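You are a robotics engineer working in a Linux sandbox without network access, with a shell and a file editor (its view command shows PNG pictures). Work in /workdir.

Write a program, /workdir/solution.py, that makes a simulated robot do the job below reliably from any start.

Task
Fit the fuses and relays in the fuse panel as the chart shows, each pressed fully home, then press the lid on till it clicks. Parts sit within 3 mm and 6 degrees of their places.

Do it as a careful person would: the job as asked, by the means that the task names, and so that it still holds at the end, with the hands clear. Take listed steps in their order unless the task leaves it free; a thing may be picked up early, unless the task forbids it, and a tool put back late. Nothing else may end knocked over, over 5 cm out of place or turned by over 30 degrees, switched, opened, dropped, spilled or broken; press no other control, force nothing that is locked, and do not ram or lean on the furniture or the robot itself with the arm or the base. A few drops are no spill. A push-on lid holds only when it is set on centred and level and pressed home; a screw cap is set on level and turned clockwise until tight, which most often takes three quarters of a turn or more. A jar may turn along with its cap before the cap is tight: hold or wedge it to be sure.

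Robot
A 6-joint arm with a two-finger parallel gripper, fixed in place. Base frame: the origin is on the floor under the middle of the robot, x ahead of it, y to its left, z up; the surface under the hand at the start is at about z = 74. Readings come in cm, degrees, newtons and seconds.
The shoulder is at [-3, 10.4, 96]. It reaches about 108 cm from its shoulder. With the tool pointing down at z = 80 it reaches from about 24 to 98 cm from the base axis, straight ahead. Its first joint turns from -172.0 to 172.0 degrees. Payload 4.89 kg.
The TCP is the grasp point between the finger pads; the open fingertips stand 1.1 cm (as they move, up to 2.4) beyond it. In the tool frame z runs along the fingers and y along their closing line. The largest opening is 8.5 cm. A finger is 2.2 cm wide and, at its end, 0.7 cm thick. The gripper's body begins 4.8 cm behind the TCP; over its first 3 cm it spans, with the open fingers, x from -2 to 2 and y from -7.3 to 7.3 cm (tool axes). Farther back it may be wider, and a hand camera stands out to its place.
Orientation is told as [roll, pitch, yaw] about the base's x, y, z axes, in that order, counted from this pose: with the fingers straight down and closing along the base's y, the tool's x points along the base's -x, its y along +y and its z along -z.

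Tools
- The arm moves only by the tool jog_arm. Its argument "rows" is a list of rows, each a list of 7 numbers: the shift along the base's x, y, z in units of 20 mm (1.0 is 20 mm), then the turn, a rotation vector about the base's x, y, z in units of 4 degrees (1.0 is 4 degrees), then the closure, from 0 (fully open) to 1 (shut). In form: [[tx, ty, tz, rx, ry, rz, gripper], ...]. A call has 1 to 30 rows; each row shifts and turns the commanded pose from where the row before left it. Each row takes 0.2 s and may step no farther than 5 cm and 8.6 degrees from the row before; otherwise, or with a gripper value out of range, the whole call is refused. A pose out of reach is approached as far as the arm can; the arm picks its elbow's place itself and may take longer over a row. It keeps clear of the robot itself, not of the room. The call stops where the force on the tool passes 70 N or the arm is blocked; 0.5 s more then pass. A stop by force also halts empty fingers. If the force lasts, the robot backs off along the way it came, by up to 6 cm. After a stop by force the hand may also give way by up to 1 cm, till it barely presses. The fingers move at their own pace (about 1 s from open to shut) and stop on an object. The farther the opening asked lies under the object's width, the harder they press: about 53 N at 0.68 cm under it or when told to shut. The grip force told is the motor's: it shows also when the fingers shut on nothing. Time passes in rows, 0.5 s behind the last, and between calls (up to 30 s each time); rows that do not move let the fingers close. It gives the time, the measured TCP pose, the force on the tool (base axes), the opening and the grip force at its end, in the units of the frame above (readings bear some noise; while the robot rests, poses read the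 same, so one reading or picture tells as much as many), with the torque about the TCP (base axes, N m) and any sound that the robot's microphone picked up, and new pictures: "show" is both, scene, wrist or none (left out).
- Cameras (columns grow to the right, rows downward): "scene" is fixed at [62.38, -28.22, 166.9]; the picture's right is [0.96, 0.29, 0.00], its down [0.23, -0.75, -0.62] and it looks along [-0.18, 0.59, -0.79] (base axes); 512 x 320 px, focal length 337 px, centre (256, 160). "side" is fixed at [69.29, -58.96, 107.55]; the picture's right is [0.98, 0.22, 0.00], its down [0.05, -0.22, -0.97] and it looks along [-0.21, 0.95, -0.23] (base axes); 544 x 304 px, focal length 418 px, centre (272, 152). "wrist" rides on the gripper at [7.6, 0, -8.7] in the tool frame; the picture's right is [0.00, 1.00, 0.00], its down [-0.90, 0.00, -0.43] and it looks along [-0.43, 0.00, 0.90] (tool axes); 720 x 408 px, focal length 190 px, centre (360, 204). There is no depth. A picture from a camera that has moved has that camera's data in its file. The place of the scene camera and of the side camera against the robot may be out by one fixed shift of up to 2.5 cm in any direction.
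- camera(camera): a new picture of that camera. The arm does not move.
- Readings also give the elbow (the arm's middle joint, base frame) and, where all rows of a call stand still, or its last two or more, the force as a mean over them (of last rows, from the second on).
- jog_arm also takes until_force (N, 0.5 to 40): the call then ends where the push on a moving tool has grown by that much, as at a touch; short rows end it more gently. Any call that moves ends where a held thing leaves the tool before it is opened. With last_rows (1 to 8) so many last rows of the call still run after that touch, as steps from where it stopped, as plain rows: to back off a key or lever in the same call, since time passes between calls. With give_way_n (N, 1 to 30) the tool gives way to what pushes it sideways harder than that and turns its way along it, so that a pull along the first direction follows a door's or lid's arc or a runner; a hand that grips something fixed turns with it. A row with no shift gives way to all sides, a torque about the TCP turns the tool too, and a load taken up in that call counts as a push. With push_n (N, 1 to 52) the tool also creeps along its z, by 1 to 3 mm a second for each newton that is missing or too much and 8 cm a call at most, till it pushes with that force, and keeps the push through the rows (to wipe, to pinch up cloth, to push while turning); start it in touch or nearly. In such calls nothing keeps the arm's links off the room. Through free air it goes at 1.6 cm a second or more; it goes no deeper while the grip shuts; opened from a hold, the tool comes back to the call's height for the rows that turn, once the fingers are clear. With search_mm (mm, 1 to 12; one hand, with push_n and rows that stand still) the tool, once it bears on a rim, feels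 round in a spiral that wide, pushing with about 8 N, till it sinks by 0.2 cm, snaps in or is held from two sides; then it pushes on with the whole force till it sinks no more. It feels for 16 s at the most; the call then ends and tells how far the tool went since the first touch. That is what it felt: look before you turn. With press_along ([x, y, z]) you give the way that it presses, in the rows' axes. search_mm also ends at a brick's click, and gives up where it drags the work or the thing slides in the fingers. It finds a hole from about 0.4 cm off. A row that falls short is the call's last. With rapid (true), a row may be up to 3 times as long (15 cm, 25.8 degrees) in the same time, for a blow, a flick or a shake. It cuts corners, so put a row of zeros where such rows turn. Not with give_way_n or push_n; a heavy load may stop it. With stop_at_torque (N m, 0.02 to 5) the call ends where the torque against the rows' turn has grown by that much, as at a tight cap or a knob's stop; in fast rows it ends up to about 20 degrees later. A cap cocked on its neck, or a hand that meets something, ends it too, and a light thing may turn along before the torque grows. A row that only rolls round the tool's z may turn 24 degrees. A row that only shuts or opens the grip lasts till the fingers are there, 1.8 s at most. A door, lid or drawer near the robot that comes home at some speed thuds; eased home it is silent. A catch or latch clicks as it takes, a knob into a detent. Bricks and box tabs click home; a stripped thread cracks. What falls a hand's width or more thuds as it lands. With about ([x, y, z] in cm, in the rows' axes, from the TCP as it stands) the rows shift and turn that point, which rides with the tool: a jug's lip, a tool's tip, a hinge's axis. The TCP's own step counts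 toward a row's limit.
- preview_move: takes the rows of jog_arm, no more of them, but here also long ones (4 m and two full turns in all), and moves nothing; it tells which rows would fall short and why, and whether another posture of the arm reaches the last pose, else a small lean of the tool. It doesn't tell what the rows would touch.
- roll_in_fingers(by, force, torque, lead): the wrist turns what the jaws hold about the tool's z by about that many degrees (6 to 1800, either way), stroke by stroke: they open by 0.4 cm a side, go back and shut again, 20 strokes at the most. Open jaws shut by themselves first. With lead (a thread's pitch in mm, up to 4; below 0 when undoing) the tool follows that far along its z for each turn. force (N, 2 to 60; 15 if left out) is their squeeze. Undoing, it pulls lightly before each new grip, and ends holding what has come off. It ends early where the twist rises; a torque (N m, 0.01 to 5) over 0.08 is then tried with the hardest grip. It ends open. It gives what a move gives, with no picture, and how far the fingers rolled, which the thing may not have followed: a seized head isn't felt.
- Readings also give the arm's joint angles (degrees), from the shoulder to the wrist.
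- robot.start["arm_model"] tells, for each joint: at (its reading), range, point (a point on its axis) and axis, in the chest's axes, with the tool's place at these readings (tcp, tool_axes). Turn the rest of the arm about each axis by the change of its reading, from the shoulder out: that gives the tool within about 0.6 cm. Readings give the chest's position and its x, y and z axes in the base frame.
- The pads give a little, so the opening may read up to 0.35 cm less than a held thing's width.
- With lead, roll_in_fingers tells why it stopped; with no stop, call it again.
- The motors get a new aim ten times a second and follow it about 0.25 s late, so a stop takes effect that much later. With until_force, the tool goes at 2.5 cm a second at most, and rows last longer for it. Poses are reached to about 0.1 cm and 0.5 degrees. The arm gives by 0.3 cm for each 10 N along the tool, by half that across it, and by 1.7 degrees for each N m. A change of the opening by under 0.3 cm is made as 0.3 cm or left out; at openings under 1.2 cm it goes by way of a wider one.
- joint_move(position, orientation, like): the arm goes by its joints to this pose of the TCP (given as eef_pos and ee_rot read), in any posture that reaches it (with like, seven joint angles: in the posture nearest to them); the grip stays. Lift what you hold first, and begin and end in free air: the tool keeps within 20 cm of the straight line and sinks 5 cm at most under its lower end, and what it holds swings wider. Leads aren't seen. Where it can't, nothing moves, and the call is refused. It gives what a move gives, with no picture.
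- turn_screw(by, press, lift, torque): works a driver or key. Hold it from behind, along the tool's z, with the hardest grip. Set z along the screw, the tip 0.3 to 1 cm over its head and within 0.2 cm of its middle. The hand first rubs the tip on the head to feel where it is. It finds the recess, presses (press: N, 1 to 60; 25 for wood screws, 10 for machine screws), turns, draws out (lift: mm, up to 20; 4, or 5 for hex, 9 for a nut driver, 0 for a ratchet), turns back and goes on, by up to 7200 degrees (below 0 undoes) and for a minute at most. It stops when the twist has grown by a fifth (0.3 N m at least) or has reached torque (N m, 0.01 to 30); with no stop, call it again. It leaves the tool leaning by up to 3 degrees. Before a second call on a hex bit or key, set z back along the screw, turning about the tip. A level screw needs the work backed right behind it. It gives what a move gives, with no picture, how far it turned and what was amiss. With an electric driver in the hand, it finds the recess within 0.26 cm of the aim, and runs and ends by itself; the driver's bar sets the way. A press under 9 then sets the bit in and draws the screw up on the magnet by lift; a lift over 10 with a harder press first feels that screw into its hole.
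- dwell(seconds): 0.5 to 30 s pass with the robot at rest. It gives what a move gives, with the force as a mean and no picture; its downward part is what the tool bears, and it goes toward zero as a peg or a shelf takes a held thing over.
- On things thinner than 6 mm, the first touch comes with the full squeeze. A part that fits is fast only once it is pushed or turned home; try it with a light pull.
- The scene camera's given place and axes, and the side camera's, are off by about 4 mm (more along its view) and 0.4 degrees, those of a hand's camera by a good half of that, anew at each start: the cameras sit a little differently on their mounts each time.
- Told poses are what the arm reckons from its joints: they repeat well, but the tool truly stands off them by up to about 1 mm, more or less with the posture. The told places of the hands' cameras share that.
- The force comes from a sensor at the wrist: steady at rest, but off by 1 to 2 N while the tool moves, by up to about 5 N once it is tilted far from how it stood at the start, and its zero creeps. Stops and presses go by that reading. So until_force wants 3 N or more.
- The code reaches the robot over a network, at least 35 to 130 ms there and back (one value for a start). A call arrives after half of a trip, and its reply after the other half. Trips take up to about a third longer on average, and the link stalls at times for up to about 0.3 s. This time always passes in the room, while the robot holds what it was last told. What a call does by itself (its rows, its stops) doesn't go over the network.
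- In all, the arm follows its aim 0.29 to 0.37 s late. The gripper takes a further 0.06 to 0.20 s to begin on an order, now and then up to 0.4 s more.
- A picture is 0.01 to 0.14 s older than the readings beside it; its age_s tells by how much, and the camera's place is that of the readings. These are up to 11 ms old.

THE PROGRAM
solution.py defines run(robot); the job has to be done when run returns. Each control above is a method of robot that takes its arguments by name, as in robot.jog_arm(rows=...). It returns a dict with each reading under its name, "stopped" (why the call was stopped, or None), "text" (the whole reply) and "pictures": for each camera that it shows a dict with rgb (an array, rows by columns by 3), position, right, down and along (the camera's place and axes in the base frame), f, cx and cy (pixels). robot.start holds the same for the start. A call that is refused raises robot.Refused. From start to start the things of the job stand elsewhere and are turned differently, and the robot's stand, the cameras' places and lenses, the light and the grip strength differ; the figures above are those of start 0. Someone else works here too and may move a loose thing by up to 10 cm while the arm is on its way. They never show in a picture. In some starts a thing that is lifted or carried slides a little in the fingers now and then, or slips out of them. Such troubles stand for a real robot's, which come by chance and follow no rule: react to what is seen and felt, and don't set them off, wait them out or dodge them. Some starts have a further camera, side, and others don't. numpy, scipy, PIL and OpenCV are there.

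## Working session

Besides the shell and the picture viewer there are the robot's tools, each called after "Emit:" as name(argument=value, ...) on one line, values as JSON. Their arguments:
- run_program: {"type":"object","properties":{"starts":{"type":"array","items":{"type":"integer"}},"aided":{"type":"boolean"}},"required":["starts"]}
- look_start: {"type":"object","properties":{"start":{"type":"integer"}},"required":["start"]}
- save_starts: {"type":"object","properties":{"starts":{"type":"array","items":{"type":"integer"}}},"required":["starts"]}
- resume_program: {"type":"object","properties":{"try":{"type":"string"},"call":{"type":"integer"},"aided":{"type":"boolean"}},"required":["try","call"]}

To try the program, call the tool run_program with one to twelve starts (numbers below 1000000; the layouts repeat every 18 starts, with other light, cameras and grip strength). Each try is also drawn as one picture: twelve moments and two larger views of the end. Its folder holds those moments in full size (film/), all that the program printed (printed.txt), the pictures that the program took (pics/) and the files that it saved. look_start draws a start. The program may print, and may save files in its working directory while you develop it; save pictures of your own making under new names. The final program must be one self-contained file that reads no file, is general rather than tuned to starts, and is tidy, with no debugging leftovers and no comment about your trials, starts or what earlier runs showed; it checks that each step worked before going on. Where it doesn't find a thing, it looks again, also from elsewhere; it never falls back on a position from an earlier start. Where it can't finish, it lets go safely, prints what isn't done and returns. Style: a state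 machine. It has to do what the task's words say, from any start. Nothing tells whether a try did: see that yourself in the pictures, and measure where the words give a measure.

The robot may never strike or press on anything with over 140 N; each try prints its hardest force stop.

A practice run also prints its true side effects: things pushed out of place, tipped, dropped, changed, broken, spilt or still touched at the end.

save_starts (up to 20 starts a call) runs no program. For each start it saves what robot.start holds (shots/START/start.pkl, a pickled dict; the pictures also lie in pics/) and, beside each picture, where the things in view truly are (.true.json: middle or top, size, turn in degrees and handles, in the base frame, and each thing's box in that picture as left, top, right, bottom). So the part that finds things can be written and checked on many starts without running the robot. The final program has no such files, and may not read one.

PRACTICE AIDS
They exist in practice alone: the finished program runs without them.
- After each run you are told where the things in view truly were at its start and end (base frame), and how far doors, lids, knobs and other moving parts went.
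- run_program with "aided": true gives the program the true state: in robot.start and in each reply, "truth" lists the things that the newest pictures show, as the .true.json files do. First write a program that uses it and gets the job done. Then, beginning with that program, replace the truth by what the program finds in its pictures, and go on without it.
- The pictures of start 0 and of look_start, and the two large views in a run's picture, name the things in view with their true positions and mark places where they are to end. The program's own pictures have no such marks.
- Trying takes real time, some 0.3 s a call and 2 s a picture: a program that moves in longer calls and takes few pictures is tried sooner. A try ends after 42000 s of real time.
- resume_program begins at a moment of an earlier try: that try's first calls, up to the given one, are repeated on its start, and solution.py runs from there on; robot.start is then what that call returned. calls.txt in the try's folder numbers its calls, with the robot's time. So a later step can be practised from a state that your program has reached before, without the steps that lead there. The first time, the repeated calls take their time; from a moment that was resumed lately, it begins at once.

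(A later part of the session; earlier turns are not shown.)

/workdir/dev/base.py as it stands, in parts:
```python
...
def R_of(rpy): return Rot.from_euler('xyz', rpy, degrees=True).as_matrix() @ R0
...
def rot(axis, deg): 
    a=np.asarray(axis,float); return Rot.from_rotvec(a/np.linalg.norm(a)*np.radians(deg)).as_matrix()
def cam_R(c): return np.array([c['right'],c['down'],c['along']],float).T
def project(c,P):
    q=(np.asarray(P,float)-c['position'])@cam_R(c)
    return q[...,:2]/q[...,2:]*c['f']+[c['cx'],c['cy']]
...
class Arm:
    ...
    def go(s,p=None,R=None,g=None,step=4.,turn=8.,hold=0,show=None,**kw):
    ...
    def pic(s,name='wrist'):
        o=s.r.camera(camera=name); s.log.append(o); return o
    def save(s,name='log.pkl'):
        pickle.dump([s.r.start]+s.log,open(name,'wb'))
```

Emit:
run_program(starts=[0], aided=true)

```text
start 0: the program ran to its end; ended at 64 s after 33 calls; force stops 0; side effects: none; picture: runs/003_start0/film.png
truly, at the start (base frame, cm): black relay middle [17.3, 53.8, 75.4], turned 133.0 degrees; brown relay middle [35.3, 46.4, 75.7], turned -135.0 degrees; purple relay middle [26.9, 41.4, 75.4], turned 84.0 degrees; white relay middle [20.1, 70.4, 75.4], turned 176.0 degrees; orange fuse middle [54.1, 53.8, 74.4], turned 18.0 degrees; green fuse middle [80.8, 25.1, 74.7], turned 104.0 degrees; blue fuse middle [41.7, 16.0, 74.4], turned 151.0 degrees; yellow fuse middle [51.4, 17.0, 74.4], turned -61.0 degrees; red fuse middle [88.2, 26.2, 74.4], turned 39.0 degrees; green fuse middle [43.4, 35.6, 74.4], turned 18.0 degrees; yellow fuse middle [77.8, 30.9, 74.4], turned -134.0 degrees; red fuse middle [63.8, 29.1, 74.8], turned 45.0 degrees; yellow fuse middle [71.2, 32.5, 74.5], turned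 -132.0 degrees; orange fuse middle [66.4, 13.2, 74.7], turned 9.0 degrees; green fuse middle [79.2, 12.6, 74.4], turned -103.0 degrees; blue fuse middle [80.2, 9.6, 74.4], turned 77.0 degrees
truly, at the end (base frame, cm): black relay middle [17.3, 53.8, 75.4], turned 133.0 degrees; brown relay middle [35.3, 46.4, 75.7], turned -135.0 degrees; purple relay middle [26.9, 41.4, 75.4], turned 84.0 degrees; white relay middle [20.1, 70.4, 75.4], turned 176.0 degrees; orange fuse middle [54.1, 53.8, 74.4], turned 18.0 degrees; green fuse middle [80.8, 25.1, 74.7], turned 104.0 degrees; blue fuse middle [41.7, 16.0, 74.4], turned 151.0 degrees; yellow fuse middle [51.4, 17.0, 74.4], turned -61.0 degrees; red fuse middle [88.2, 26.2, 74.4], turned 39.0 degrees; green fuse middle [43.4, 35.6, 74.4], turned 18.0 degrees; yellow fuse middle [77.8, 30.9, 74.4], turned -134.0 degrees; red fuse middle [63.8, 29.1, 74.8], turned 45.0 degrees; yellow fuse middle [71.2, 32.5, 74.5], turned -132.0 degrees; orange fuse middle [66.4, 13.2, 74.7], turned 9.0 degrees; green fuse middle [79.2, 12.6, 74.4], turned -103.0 degrees; blue fuse middle [80.2, 9.6, 74.4], turned 77.0 degrees
osition: [-0.01, 0.0, 96.01]
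chest axes: [[1.0, 0.0, 0.0], [0.0, 1.0, 0.0], [0.0, 0.0, 1.0]]
tcp [32.97797454 61.87439585 79.60764133]
clock: 29.6
eef_pos: [32.96, 61.83, 79.63]
ee_rot: [-0.1, 9.8, 36.9]
contact_force: [-1.1, 0.1, -0.3]
mean force: [-0.81, 0.39, -0.33]
torque: [0.0, -0.16, 0.03]
finger_gap: 8.51
grasp_force: 0.1
joint angles: [54.0, 41.3, 0.0, 84.2, 116.1, 87.2, 16.8]
elbow: [22.0, 23.11, 127.9]
joints allow a turn about the tool's z of: [150.0, -190.0]
chest position: [-0.01, 0.0, 96.01]
chest axes: [[1.0, 0.0, 0.0], [0.0, 1.0, 0.0], [0.0, 0.0, 1.0]]
tcp [30.89952835 44.41386079 79.43896729]
clock: 35.2
eef_pos: [30.85, 44.47, 79.41]
ee_rot: [-0.1, -0.2, 37.0]
contact_force: [-1.6, 0.4, 0.8]
mean force: [-1.02, 0.52, 0.38]
torque: [-0.06, -0.24, 0.01]
finger_gap: 8.51
grasp_force: 0.1
joint angles: [45.6, 22.3, 0.0, 121.8, 144.2, 90.1, 8.6]
elbow: [16.8, 12.0, 135.33]
joints allow a turn about the tool's z of: [160.0, -180.0]
chest position: [-0.01, 0.0, 96.01]
chest axes: [[1.0, 0.0, 0.0], [0.0, 1.0, 0.0], [0.0, 0.0, 1.0]]
tcp [19.80397603 58.13701371 79.43896729]
clock: 40.2
eef_pos: [19.71, 58.18, 79.38]
ee_rot: [0.0, -0.1, 59.9]
contact_force: [-0.9, 0.8, 0.3]
mean force: [-0.95, 0.9, 0.07]
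torque: [-0.07, -0.12, 0.0]
finger_gap: 8.51
grasp_force: 0.1
joint angles: [63.8, 30.8, 0.0, 106.7, 137.6, 90.0, 3.9]
elbow: [14.98, 19.8, 132.5]
joints allow a turn about the tool's z of: [170.0, -170.0]
chest position: [-0.01, 0.0, 96.01]
chest axes: [[1.0, 0.0, 0.0], [0.0, 1.0, 0.0], [0.0, 0.0, 1.0]]
tcp [56.29329932 18.7810153  77.45904673]
clock: 46.9
eef_pos: [56.26, 18.83, 77.4]
ee_rot: [0.1, 0.0, 19.8]
contact_force: [-0.9, 0.4, 0.7]
mean force: [-0.59, 0.19, 0.15]
torque: [-0.03, -0.14, 0.0]
finger_gap: 8.51
grasp_force: 0.0
joint angles: [6.0, 27.4, 0.0, 117.7, 145.0, 89.9, -13.7]
elbow: [25.39, 2.8, 133.69]
joints allow a turn about the tool's z of: [180.0, -160.0]
chest position: [-0.01, 0.0, 96.01]
chest axes: [[1.0, 0.0, 0.0], [0.0, 1.0, 0.0], [0.0, 0.0, 1.0]]
tcp [36.72492262 84.71970443 90.10558201]
clock: 54.8
eef_pos: [37.93, 80.36, 90.02]
ee_rot: [-0.3, 9.0, 57.2]
contact_force: [-0.8, 0.5, -0.2]
mean force: [-1.05, 0.47, -0.21]
torque: [-0.06, -0.12, 0.01]
finger_gap: 8.51
grasp_force: 0.0
joint angles: [59.4, 75.2, 0.0, 2.1, 68.3, 90.0, 2.2]
elbow: [26.3, 35.69, 106.91]
joints allow a turn about the tool's z of: [170.0, -170.0]
chest position: [-0.01, 0.0, 96.01]
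chest axes: [[1.0, 0.0, 0.0], [0.0, 1.0, 0.0], [0.0, 0.0, 1.0]]
```

```bash
cd /workdir; ls -R runs/003_start0 | head -80; head -c 2500 runs/003_start0/printed.txt | tail -c 1200; cat runs/003_start0/calls.txt | head
```

```text
runs/003_start0:
calls.txt
film
film.png
log.pkl
pics
printed.txt
solution.py

runs/003_start0/film:
00_0s.png
01_6s.png
02_11s.png
03_23s.png
04_30s.png
05_35s.png
06_41s.png
07_47s.png
08_53s.png
09_62s.png
10_64s.png
11_64s.png

runs/003_start0/pics:
000_scene.json
000_scene.png
000_side.json
000_side.png
000_wrist.json
000_wrist.png
003_wrist.json
003_wrist.png
007_wrist.json
007_wrist.png
011_wrist.json
011_wrist.png
014_wrist.json
014_wrist.png
018_wrist.json
018_wrist.png
022_wrist.json
022_wrist.png
026_wrist.json
026_wrist.png
030_wrist.json
030_wrist.png
034_wrist.json
034_wrist.png
039_wrist.json
039_wrist.png
042_scene.json
042_scene.png
042_wrist.json
042_wrist.png
043_scene.json
043_scene.png
043_wrist.json
043_wrist.png
: [74.0, 76.8]}, {'name': 'orange fuse', 'centre': [54.1, 53.8, 74.4], 'size': [2.9, 0.9, 3.4], 'yaw': 18.0, 'tilt': 90, 'foot_top_z': [74.0, 74.9]}, {'name': 'green fuse', 'centre': [80.8, 25.1, 74.7], 'size': [2.9, 0.9, 3.4], 'yaw': 104.0, 'tilt': 97, 'foot_top_z': [74.0, 75.5]}, {'name': 'blue fuse', 'centre': [41.7, 16.0, 74.4], 'size': [2.9, 0.9, 3.4], 'yaw': 151.0, 'tilt': 90, 'foot_top_z': [74.0, 74.9]}, {'name': 'yellow fuse', 'centre': [51.4, 17.0, 74.4], 'size': [2.9, 0.9, 3.4], 'yaw': -61.0, 'tilt': 90, 'foot_top_z': [74.0, 74.9]}, {'name': 'red fuse', 'centre': [88.2, 26.2, 74.4], 'size': [2.9, 0.9, 3.4], 'yaw': 39.0, 'tilt': 90, 'foot_top_z': [74.0, 74.9]}, {'name': 'green fuse', 'centre': [43.4, 35.6, 74.4], 'size': [2.9, 0.9, 3.4], 'yaw': 18.0, 'tilt': 90, 'foot_top_z': [74.0, 74.9]}, {'name': 'yellow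 fuse', 'centre': [77.8, 30.9, 74.4], 'size': [2.9, 0.9, 3.4], 'yaw': -134.0, 'tilt': 90, 'foot_top_z': [74.0, 74.9]}, {'name': 'red fuse', 'centre': [63.8, 29.1, 74.8], 'size': [2.9, 0.9, 3.4], 'yaw': 45.0, 'tilt': 101, 'foot_top_z': [74.0, 75.5]}, {'name': 'yellow fuse', 'centre': [71.2, 32.5, 74.5], 'size': [2.9, 0.9, 3.4], 'yaw': -132.0, 'tilt': 90, 'foot_top_z': [741 0.8 s jog_arm
2 3.1 s jog_arm
3 4.9 s jog_arm
4 5.8 s jog_arm
5 6.7 s jog_arm
6 8.5 s jog_arm
7 9.8 s jog_arm
8 11.0 s jog_arm
9 12.8 s jog_arm
10 14.1 s jog_arm
```

View /workdir/runs/003_start0/film.png

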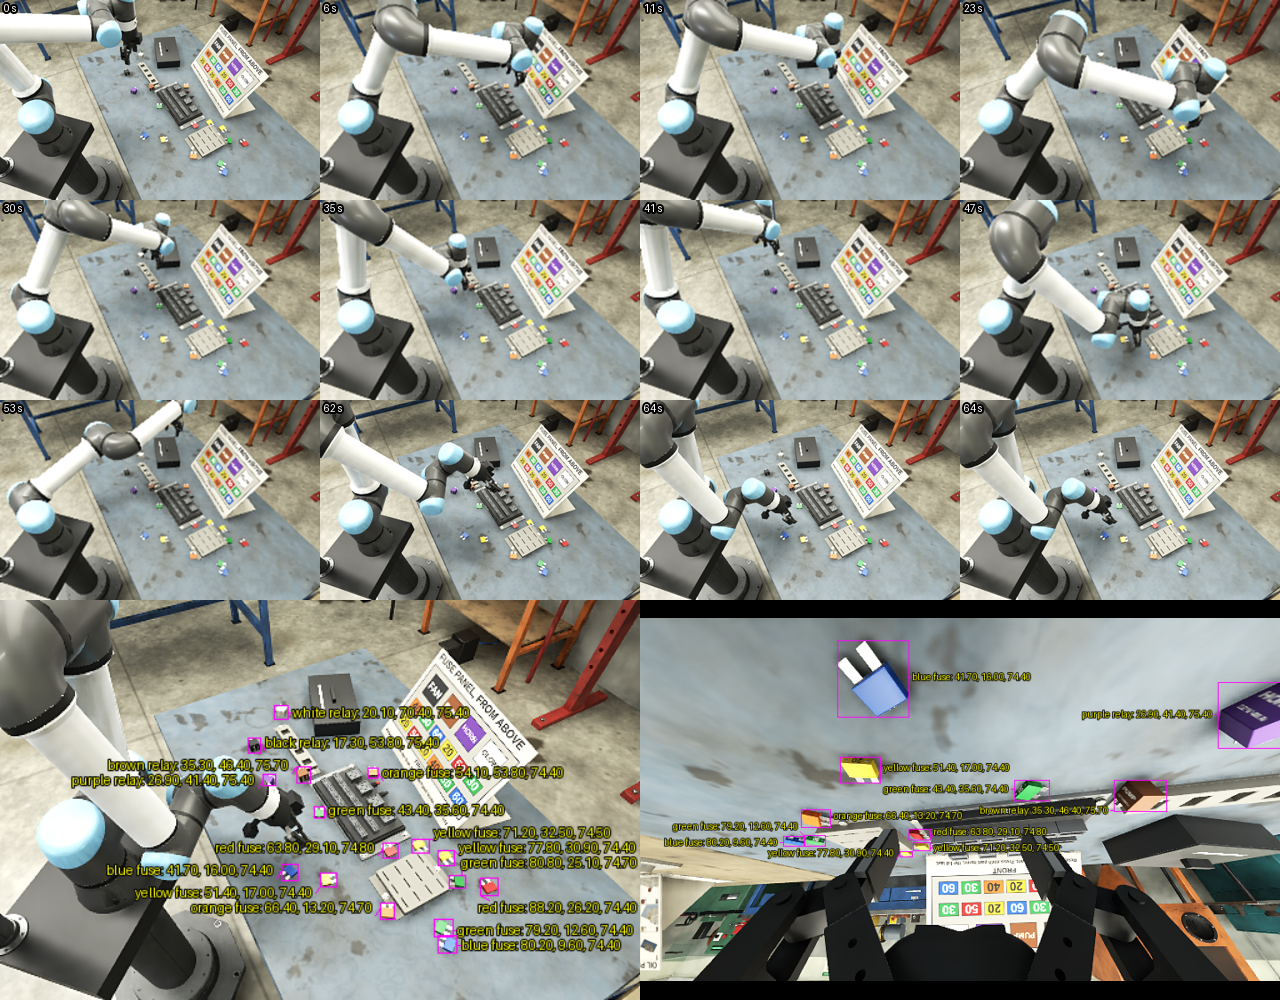

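```bash
cd /workdir; cat > dev/up.py <<'EOF'
import sys
from PIL import Image
src,dst=sys.argv[1:3]
im=Image.open(src)
sc=float(sys.argv[3]) if len(sys.argv)>3 else 2
if len(sys.argv)>4: im=im.crop(tuple(int(x) for x in sys.argv[4:8]))
im.resize((int(im.width*sc),int(im.height*sc)),Image.BICUBIC).save(dst)
EOF
for n in 003 007 011 014 018 022 026 030 034 039 042; do python3 dev/up.py runs/003_start0/pics/${n}_wrist.png v/e$n.png 2; done
```

```text
(no output)
```

View /workdir/v/e007.png

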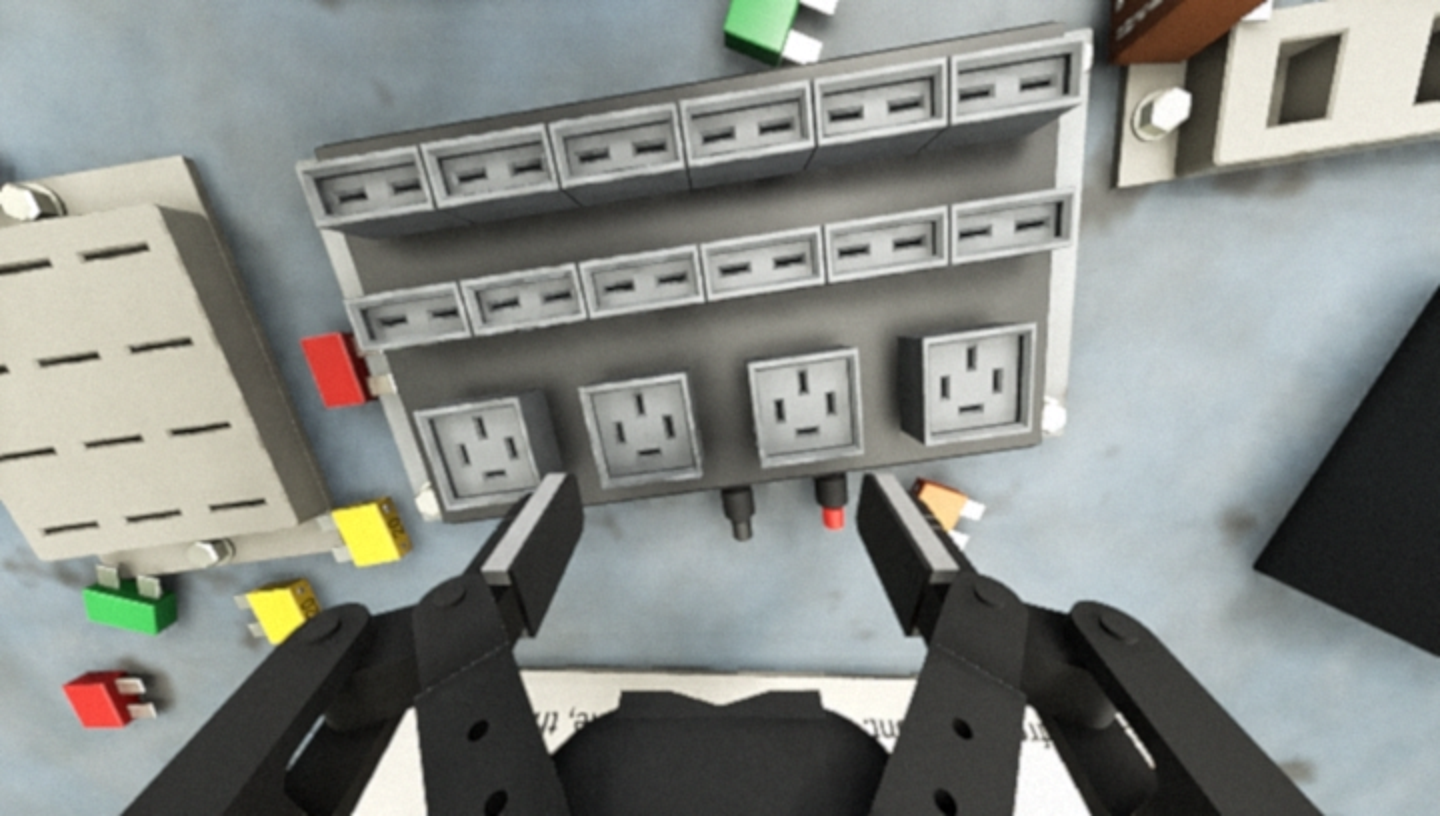

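View /workdir/v/e014.png

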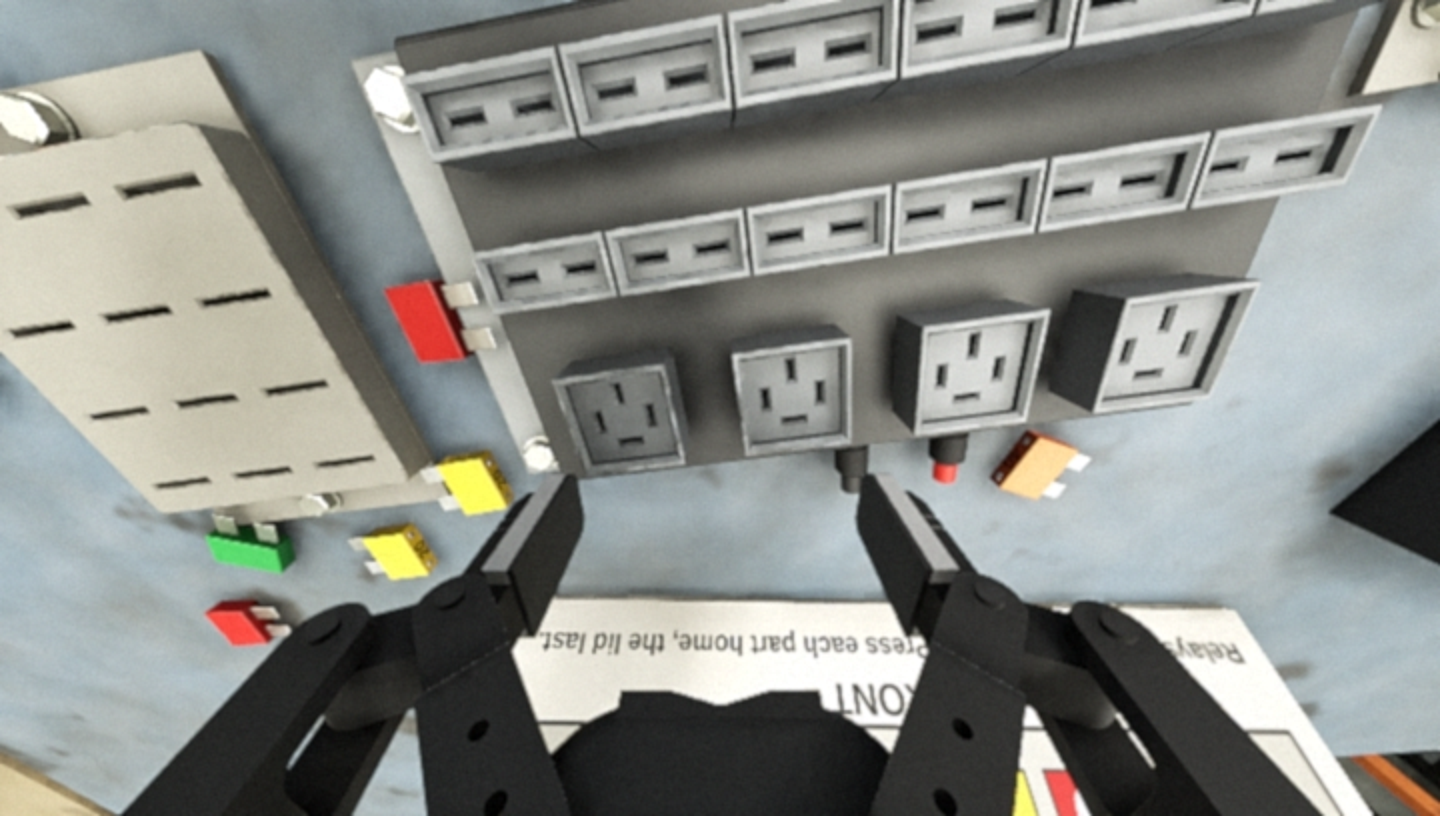

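View /workdir/v/e018.png

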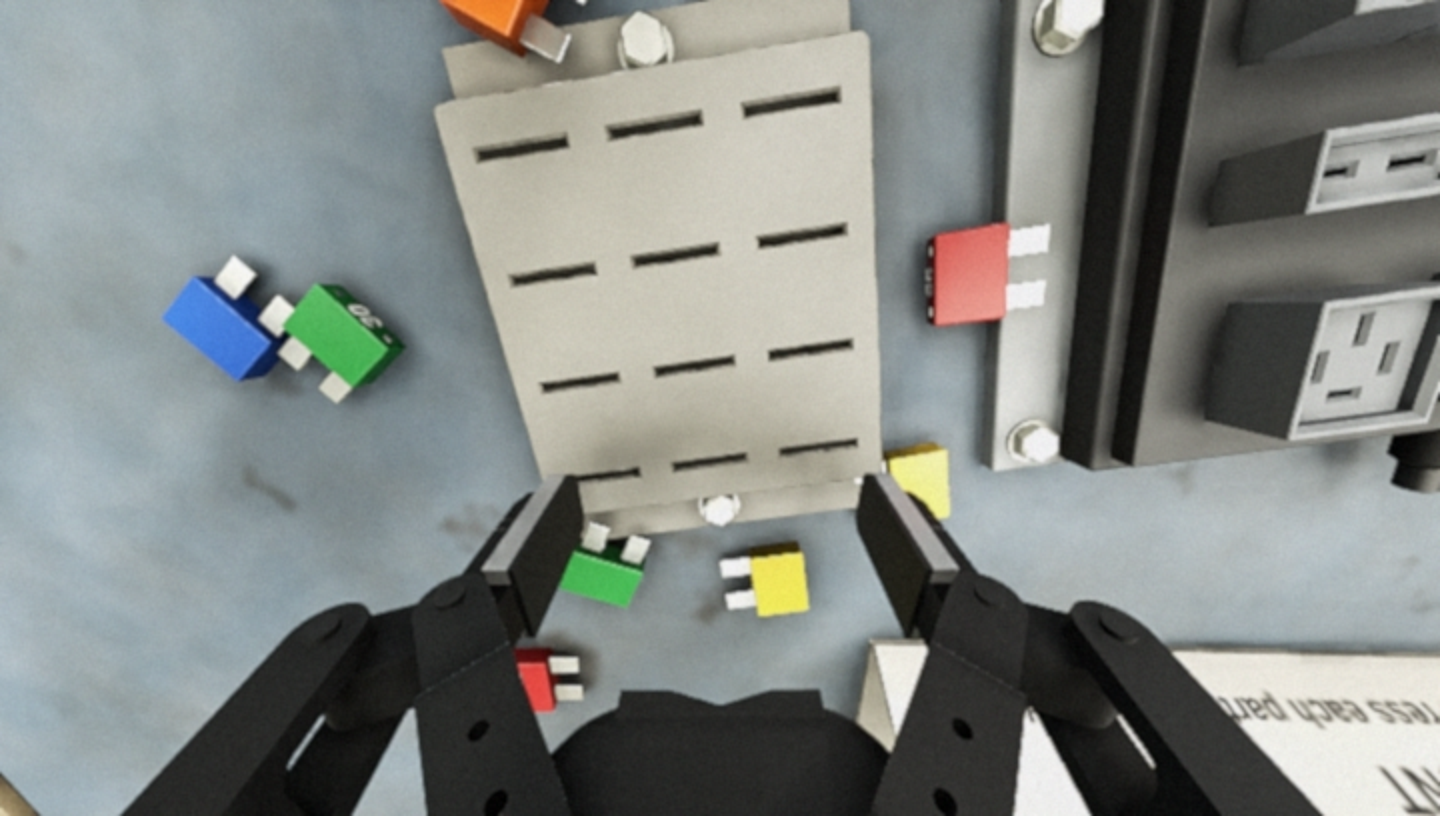

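View /workdir/v/e022.png

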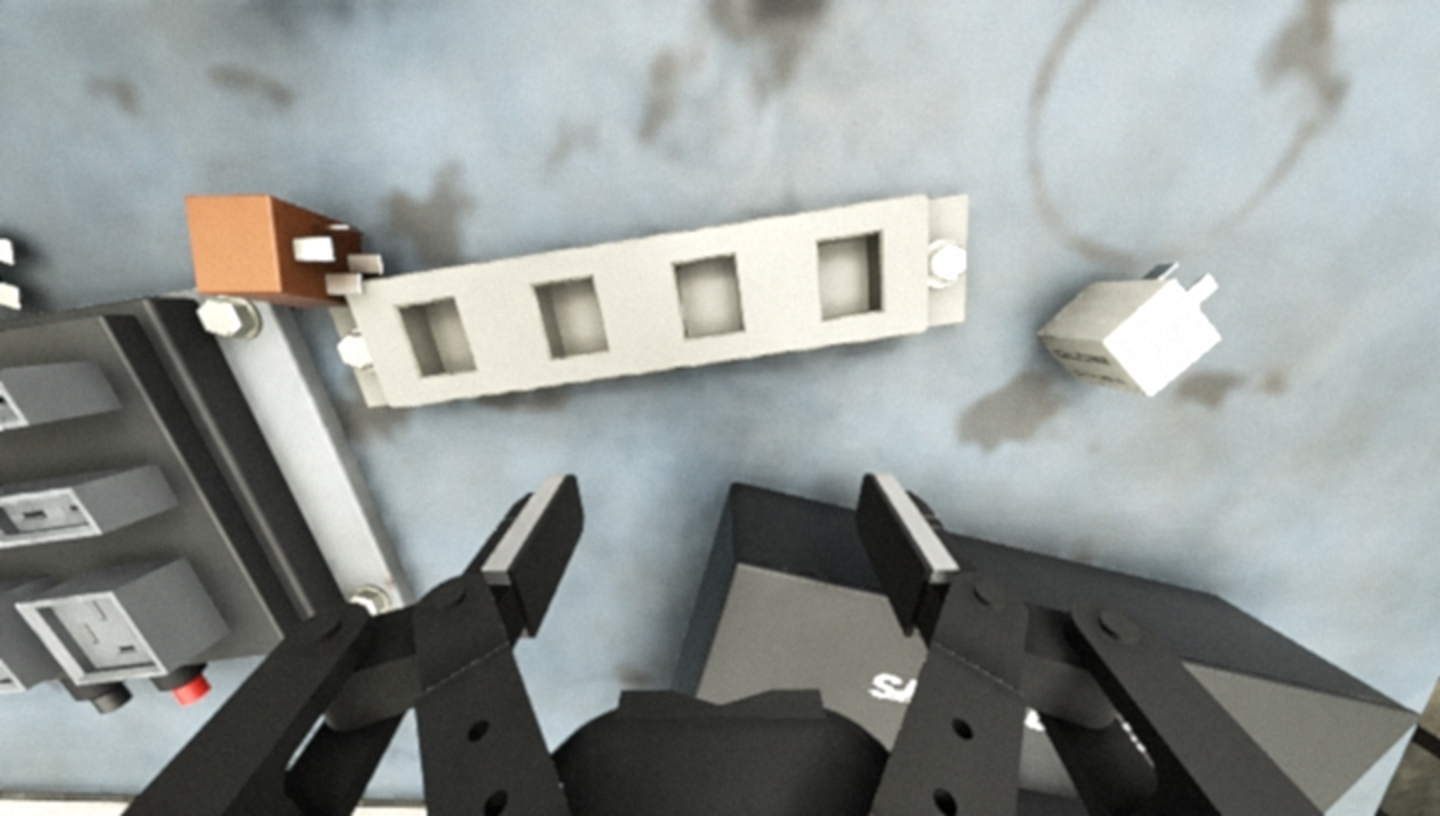

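View /workdir/v/e026.png

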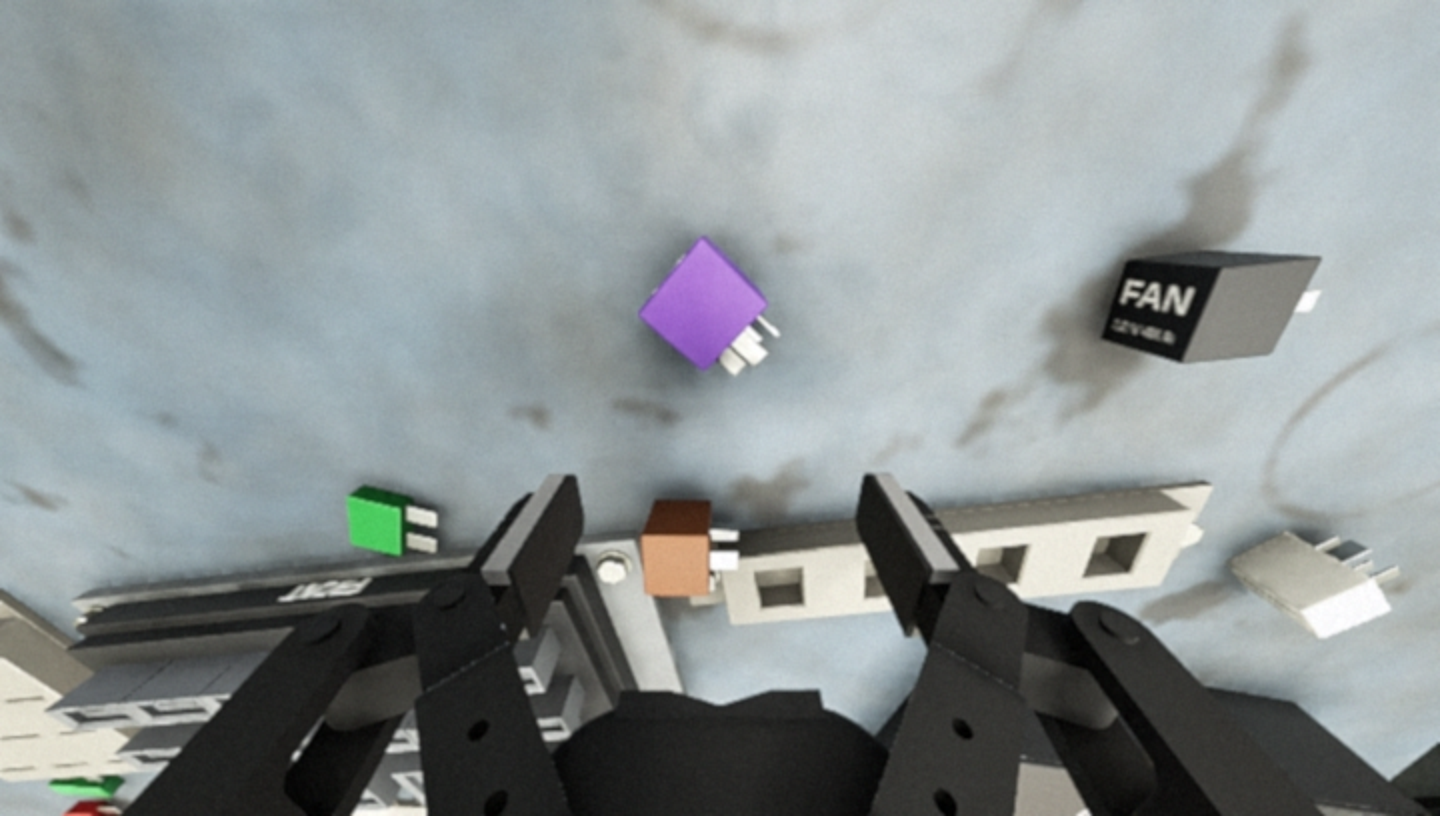

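View /workdir/v/e030.png

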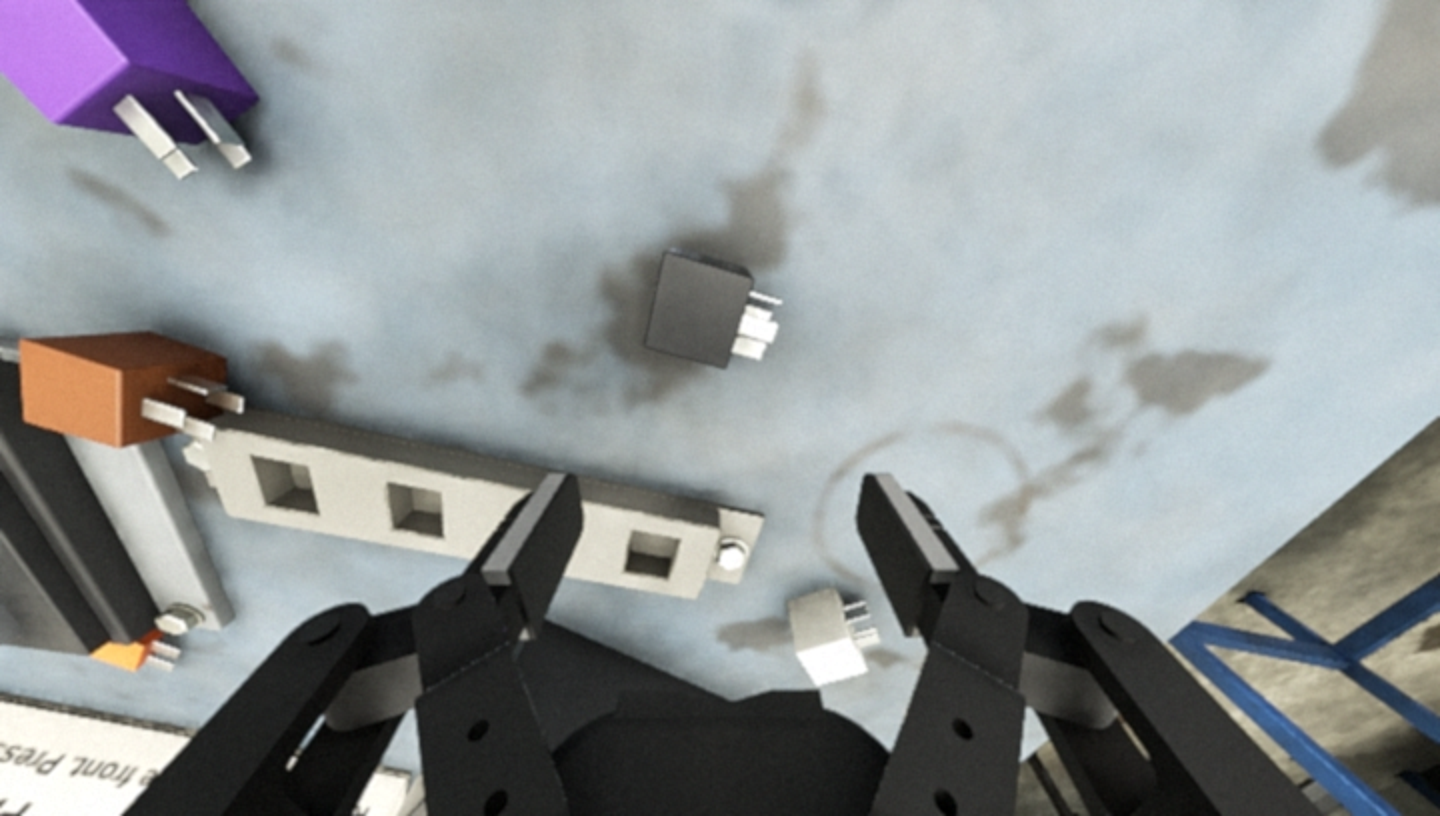

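View /workdir/v/e039.png

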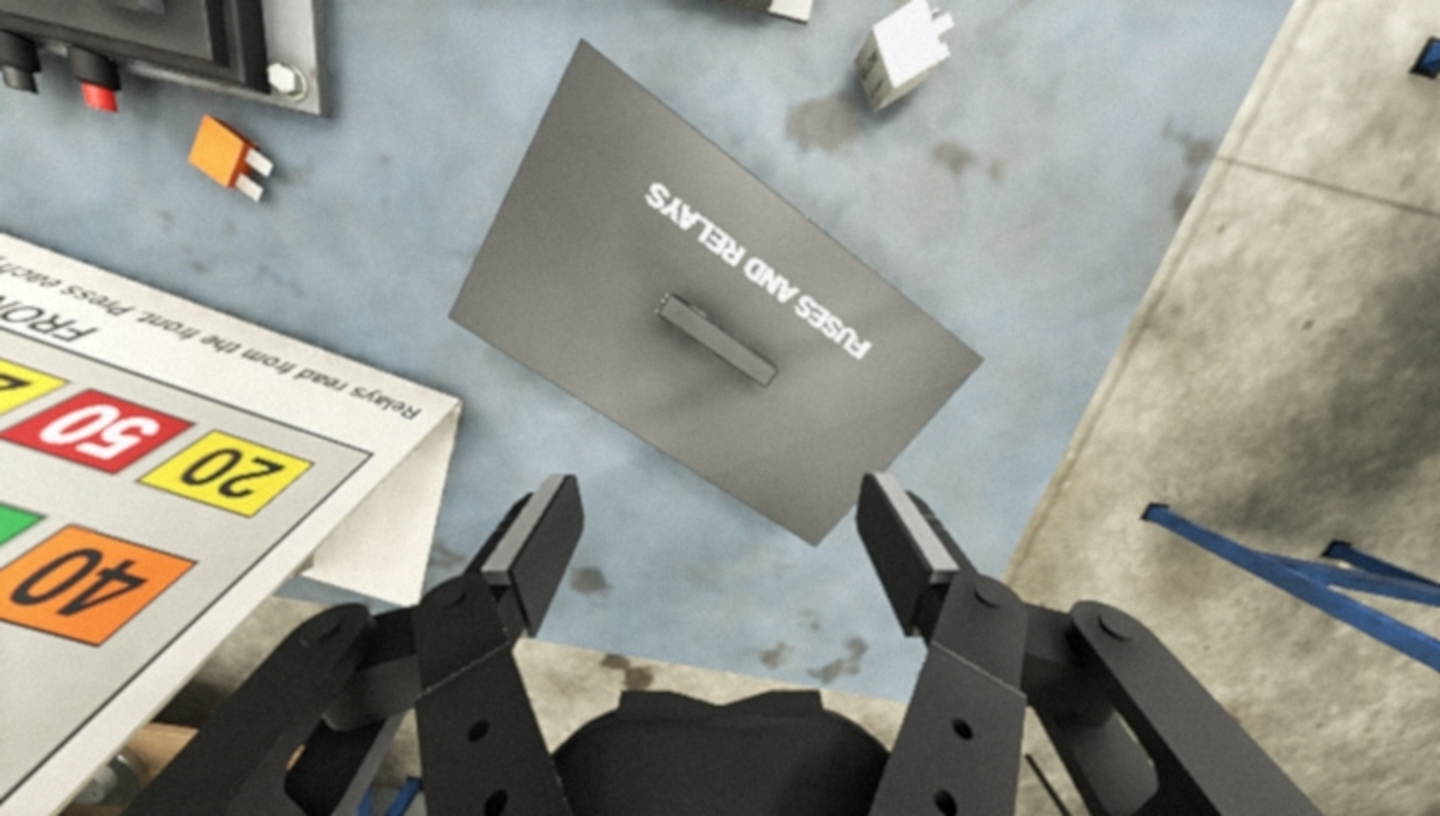

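View /workdir/v/e042.png

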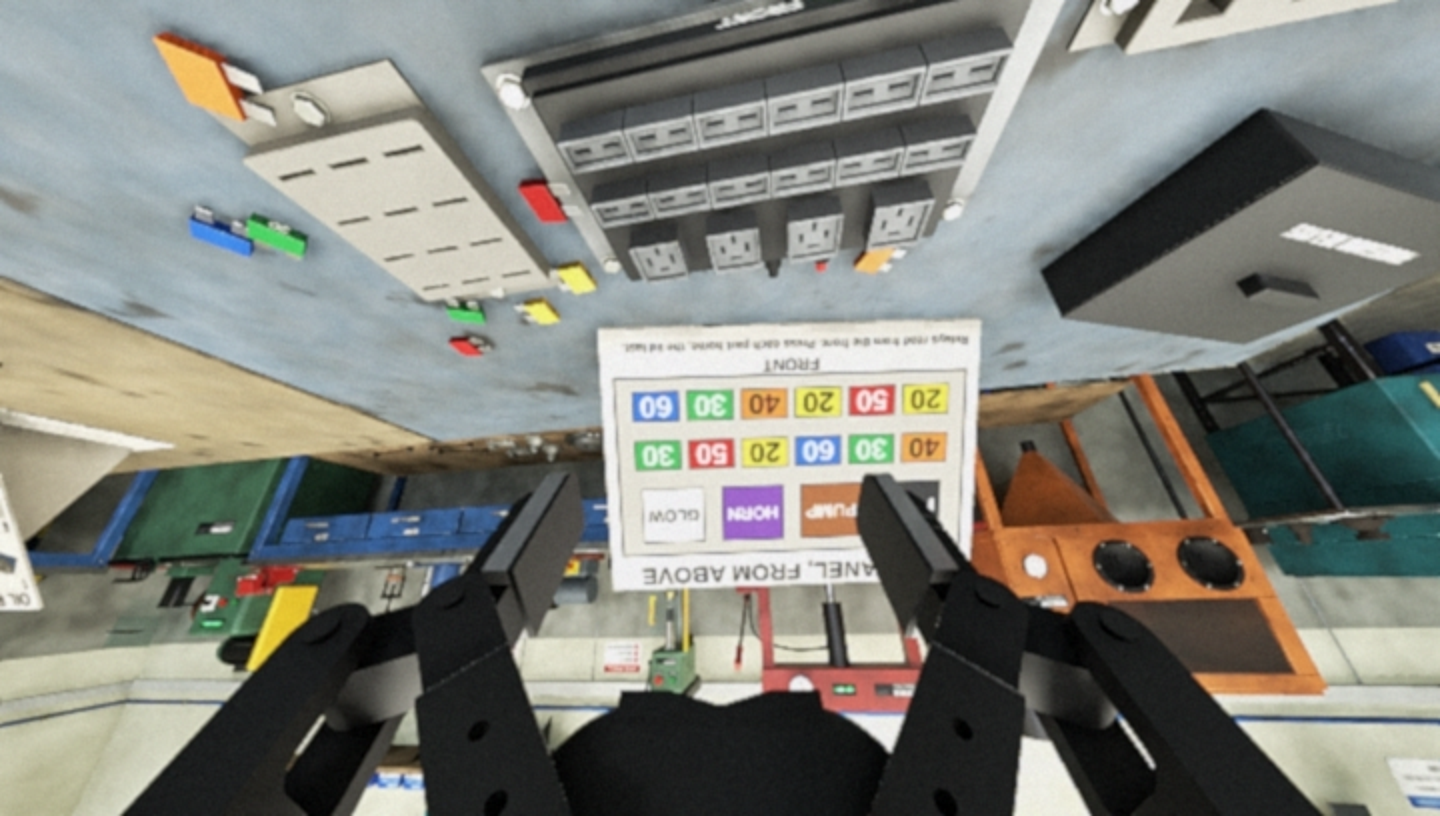

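```bash
cd /workdir; cat > dev/tri.py <<'EOF'
import sys,json; sys.path.insert(0,'/workdir/dev')
from base import *
def cam(run,n,name='wrist'):
    c=json.load(open(f'/workdir/runs/{run}/pics/{n:03d}_{name}.json')); return {k:(np.array(v) if isinstance(v,list) else v) for k,v in c.items()}
def tri(obs):
    A=np.zeros((3,3)); b=np.zeros(3)
    for c,uv in obs:
        d=cam_R(c)@np.r_[(np.array(uv)-[c['cx'],c['cy']])/c['f'],1]; d/=np.linalg.norm(d)
        M=np.eye(3)-np.outer(d,d); A+=M; b+=M@c['position']
    P=np.linalg.solve(A,b)
    return P,max(np.linalg.norm(project(c,P)-uv) for c,uv in obs)
EOF
python3 - <<'EOF'
import sys; sys.path.insert(0,'dev')
from tri import *
np.set_printoptions(precision=2,suppress=True)
C={n:cam('003_start0',n) for n in (3,7,11,14,18,22,26,30,34,39,42)}
pts={
'FAN sock front-left(y+)':{7:(1037,322),14:(1258,279)},
'FAN sock front-right':{7:(922,337),14:(1124,297)},
'FAN sock back-right':{7:(926,446),14:(1094,413),42:(866,250)},
'GLOW sock front-right':{7:(414,411),14:(553,379),18:(1325,303)},
'GLOW sock back-right':{7:(441,510),14:(589,473),18:(1288,439)},
'front row right back':{7:(318,228),14:(436,162)},
'mid row right front':{7:(343,301),14:(474,254),18:(1327,131)},
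'mid row right back':{7:(362,351),14:(495,314),18:(1306,214)},
'mid row left front':{7:(1075,186),14:(1383,104)},
'mid row left back':{7:(1069,246),14:(1345,184)},
'plate FR':{14:(353,61),42:(482,66)},
'plate BR':{14:(517,470),18:(993,471)},
'deck FR':{7:(316,147),14:(396,38)},
'deck BR':{14:(584,477),18:(1135,465)},
'deck BR low':{18:(1112,455),7:(0,0)},
'rack top FL':{7:(160,204),14:(196,123),18:(868,33),42:(415,118)},
'rack top BL':{7:(297,526),14:(408,481),18:(882,476),42:(549,283)},
'rack top BR':{7:(40,559),14:(163,514),42:(424,300)},
'rack top FR':{18:(434,106),42:(244,158)},
'rack flange FL':{7:(183,157),14:(203,51),42:(390,60)},
'rack slot FL l':{7:(149,245),14:(198,180),18:(839,96)},
'rack slot FL r':{7:(80,256),14:(118,191),18:(743,109)},
'rack slot BL l':{7:(265,501),14:(374,459),18:(857,442)},
'rrack top FL':{22:(927,194),26:(1205,510)},
'rrack top BL':{22:(927,332),26:(1160,586),30:(697,599)},
'rrack top BR':{7:(1216,164),22:(388,407),26:(733,624),30:(227,517)},
'rrack flange FL':{22:(969,194),26:(1212,484),30:(765,514)},
'pocket4 FL':{22:(881,231),26:(1147,532)},
'pocket4 BR':{22:(823,321),26:(1085,576)},
'lid top a':{22:(739,563),39:(582,39),42:(1316,163)},
'lid top b':{39:(449,318),42:(1064,317)},
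'lid top c':{22:(1420,712),39:(983,359)},
'lid bottom a':{22:(733,483),42:(1266,110)},
'lid bottom b':{7:(1255,567),14:(1332,513),42:(1042,271)},
'chart BL':{14:(1235,608),39:(461,399),42:(980,321)},
'chart BR':{18:(874,641),42:(598,329)},
}
for k,o in pts.items():
    P,e=tri([(C[n],np.array(uv)/2) for n,uv in o.items()]); 
    Q=rot([0,0,1],-45)@P
    print(f'{k:26s}',P,Q,round(e,1))
EOF
```

```text
FAN sock front-left(y+)    [47.13 48.04 78.77] [67.3   0.64 78.77] 0.5
FAN sock front-right       [49.67 45.42 78.93] [67.24 -3.   78.93] 0.5
FAN sock back-right        [52.12 48.07 78.7 ] [70.85 -2.86 78.7 ] 3.9
GLOW sock front-right      [61.19 33.95 79.11] [ 67.27 -19.26  79.11] 0.6
GLOW sock back-right       [63.62 36.36 79.16] [ 70.69 -19.27  79.16] 2.7
front row right back       [57.82 29.41 79.28] [ 61.68 -20.09  79.28] 1.3
mid row right front        [59.3  30.73 79.12] [ 63.66 -20.2   79.12] 1.6
mid row right back         [60.4  31.81 79.12] [ 65.21 -20.22  79.12] 0.7
mid row left front         [44.07 45.87 79.08] [63.6   1.27 79.08] 1.4
mid row left back          [45.28 46.88 79.19] [65.17  1.13 79.19] 1.9
plate FR                   [57.87 23.83 74.61] [ 57.77 -24.08  74.61] 2.2
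plate BR                   [68.39 34.15 75.44] [ 72.51 -24.21  75.44] 1.7
deck FR                    [56.38 26.71 77.44] [ 58.75 -20.98  77.44] 2.4
deck BR                    [65.64 36.56 76.84] [ 72.27 -20.56  76.84] 0.2
deck BR low                [61.99 27.98 82.51] [ 63.62 -24.05  82.51] 247.2
rack top FL                [61.86 21.45 75.91] [ 58.91 -28.57  75.91] 2.8
rack top BL                [71.01 30.6  76.09] [ 71.85 -28.57  76.09] 1.4
rack top BR                [80.26 21.7  75.6 ] [ 72.1  -41.41  75.6 ] 2.1
rack top FR                [70.31 12.84 75.61] [ 58.79 -40.64  75.61] 1.1
rack flange FL             [60.51 19.86 74.38] [ 56.83 -28.74  74.38] 2.1
rack slot FL l             [63.44 21.9  76.15] [ 60.34 -29.38  76.15] 0.5
rack slot FL r             [65.27 20.01 76.19] [ 60.3  -32.01  76.19] 1.0
rack slot BL l             [70.62 29.13 76.18] [ 70.53 -29.34  76.18] 0.7
rrack top FL               [21.42 61.55 75.97] [58.66 28.38 75.97] 2.9
rrack top BL               [24.6  64.6  75.96] [63.07 28.29 75.96] 0.9
rrack top BR               [38.37 50.81 76.06] [63.05  8.8  76.06] 1.6
rrack flange FL            [20.02 62.97 74.53] [58.68 30.37 74.53] 1.1
pocket4 FL                 [23.24 61.1  75.91] [59.64 26.78 75.91] 0.3
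pocket4 BR                 [26.38 61.53 75.82] [62.16 24.86 75.82] 2.1
lid top a                  [33.82 63.08 79.51] [68.51 20.69 79.51] 4.6
lid top b                  [46.73 68.5  79.58] [81.48 15.39 79.58] 3.3
lid top c                  [24.64 85.44 79.66] [77.84 43.   79.66] 1.4
lid bottom a               [33.69 63.1  74.53] [68.44 20.79 74.53] 2.2
lid bottom b               [46.55 68.97 74.04] [81.68 15.85 74.04] 1.6
chart BL                   [53.1  71.22 74.73] [87.91 12.82 74.73] 1.5
chart BR                   [77.22 36.81 74.71] [ 80.63 -28.57  74.71] 1.6
```

```bash
cd /workdir; cat > dev/ex2.py <<'EOF'
def run(robot):
    a=Arm(robot)
    PC=np.array([53.8,40.2,79.1]); Y=45.
    def look(target,h,yaw,pitch,roll=0,zmin=83.5,off=0.25):
        R=R_of([roll,pitch,yaw])
        d=R@np.array([-0.43,0,0.9])*1.0+R@np.array([0.9,0,0.43])*off
        d/=np.linalg.norm(d)
        cam=np.array(target)-d*h
        p=cam-R@np.array([7.6,0,-8.7])
        if p[2]<zmin: p=p-d*(zmin-p[2])/-d[2]
        top=max(p[2],a.p[2],88)
        a.go([a.p[0],a.p[1],top]); a.go([p[0],p[1],top],R)
        o=a.go(p,R,hold=3,show='wrist')
        print(np.round(p,2),[roll,pitch,yaw],o['eef_pos'],o['ee_rot'],o['joint angles'])
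    ex=rot([0,0,1],Y)@[1,0,0]; ey=rot([0,0,1],Y)@[0,1,0]
    look(PC,16,Y,10)
    look(PC+6*ey+2*ex,10,Y,-5)
    look(PC-6*ey+2*ex,10,Y,-5)
    look(PC-4*ex,10,Y,-25,zmin=84,off=0)
    look(PC+9*ey,12,Y-90,-25,off=0)
    look(PC,14,Y-90,0)
    look(PC-9*ey,12,Y+90,-25,off=0)
    look(PC,14,Y+90,0)
    look(PC+3*ex,14,Y+165,5)
    F=np.array([70.7,21.7,76.])
    look(F,12,Y+90,0,zmin=81)
    look(F,12,Y,-15,zmin=81,off=0.1)
    look(F,12,Y-90,0,zmin=84)
    Q=np.array([29.8,56.2,76.])
    look(Q,12,Y,-10,zmin=81,off=0.1)
    look(Q,12,Y+90,0,zmin=84)
    L=np.array([35.5,77,79.5])
    look(L,16,Y+30,-20,zmin=87,off=0.1)
    look(L,16,Y+100,-5,zmin=87,off=0.1)
    # relay from several sides
    P=np.array([26.9,41.4,75.4])
    look(P,9,84,-30,zmin=78.5,off=0.0)
    look(P,9,-6,-30,zmin=79.5,off=0.0)
    look(P,9,174,-30,zmin=79.5,off=0.0)
    a.go([a.p[0],a.p[1],92]); a.go([45,20,92],R_of([0,0,60]))
    P=np.array([41.7,16,74.4])
    look(P,9,61,-20,zmin=77.5,off=0.0)
    look(P,9,-29,-20,zmin=77.5,off=0.0)
    a.go([a.p[0],a.p[1],94]); 
    # the hand seen by the side camera
    for yaw,g in [(12,0),(12,1),(-78,1),(-78,0.6),(-78,0),(102,0)]:
        a.go([62,-26,90],R_of([0,0,yaw]),g,hold=8); o=a.pic('side'); a.pic('wrist'); print(o['eef_pos'],o['finger_gap'])
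    # touch the table
    a.go([58,5,80],R_of([0,0,30]),1,hold=6)
    for g in (1,0.66,0.45,0):
        a.go([58,5,77.5],None,g,hold=8)
        o=a.go([58,5,74.5],None,g,step=0.1,until_force=4); print('TOUCH',g,o['text'])
        o=robot.dwell(seconds=0.5); print(o['text'])
    a.go([58,5,85])
    a.save()
EOF
cat dev/base.py dev/ex2.py > solution.py
```

```text
(no output)
```

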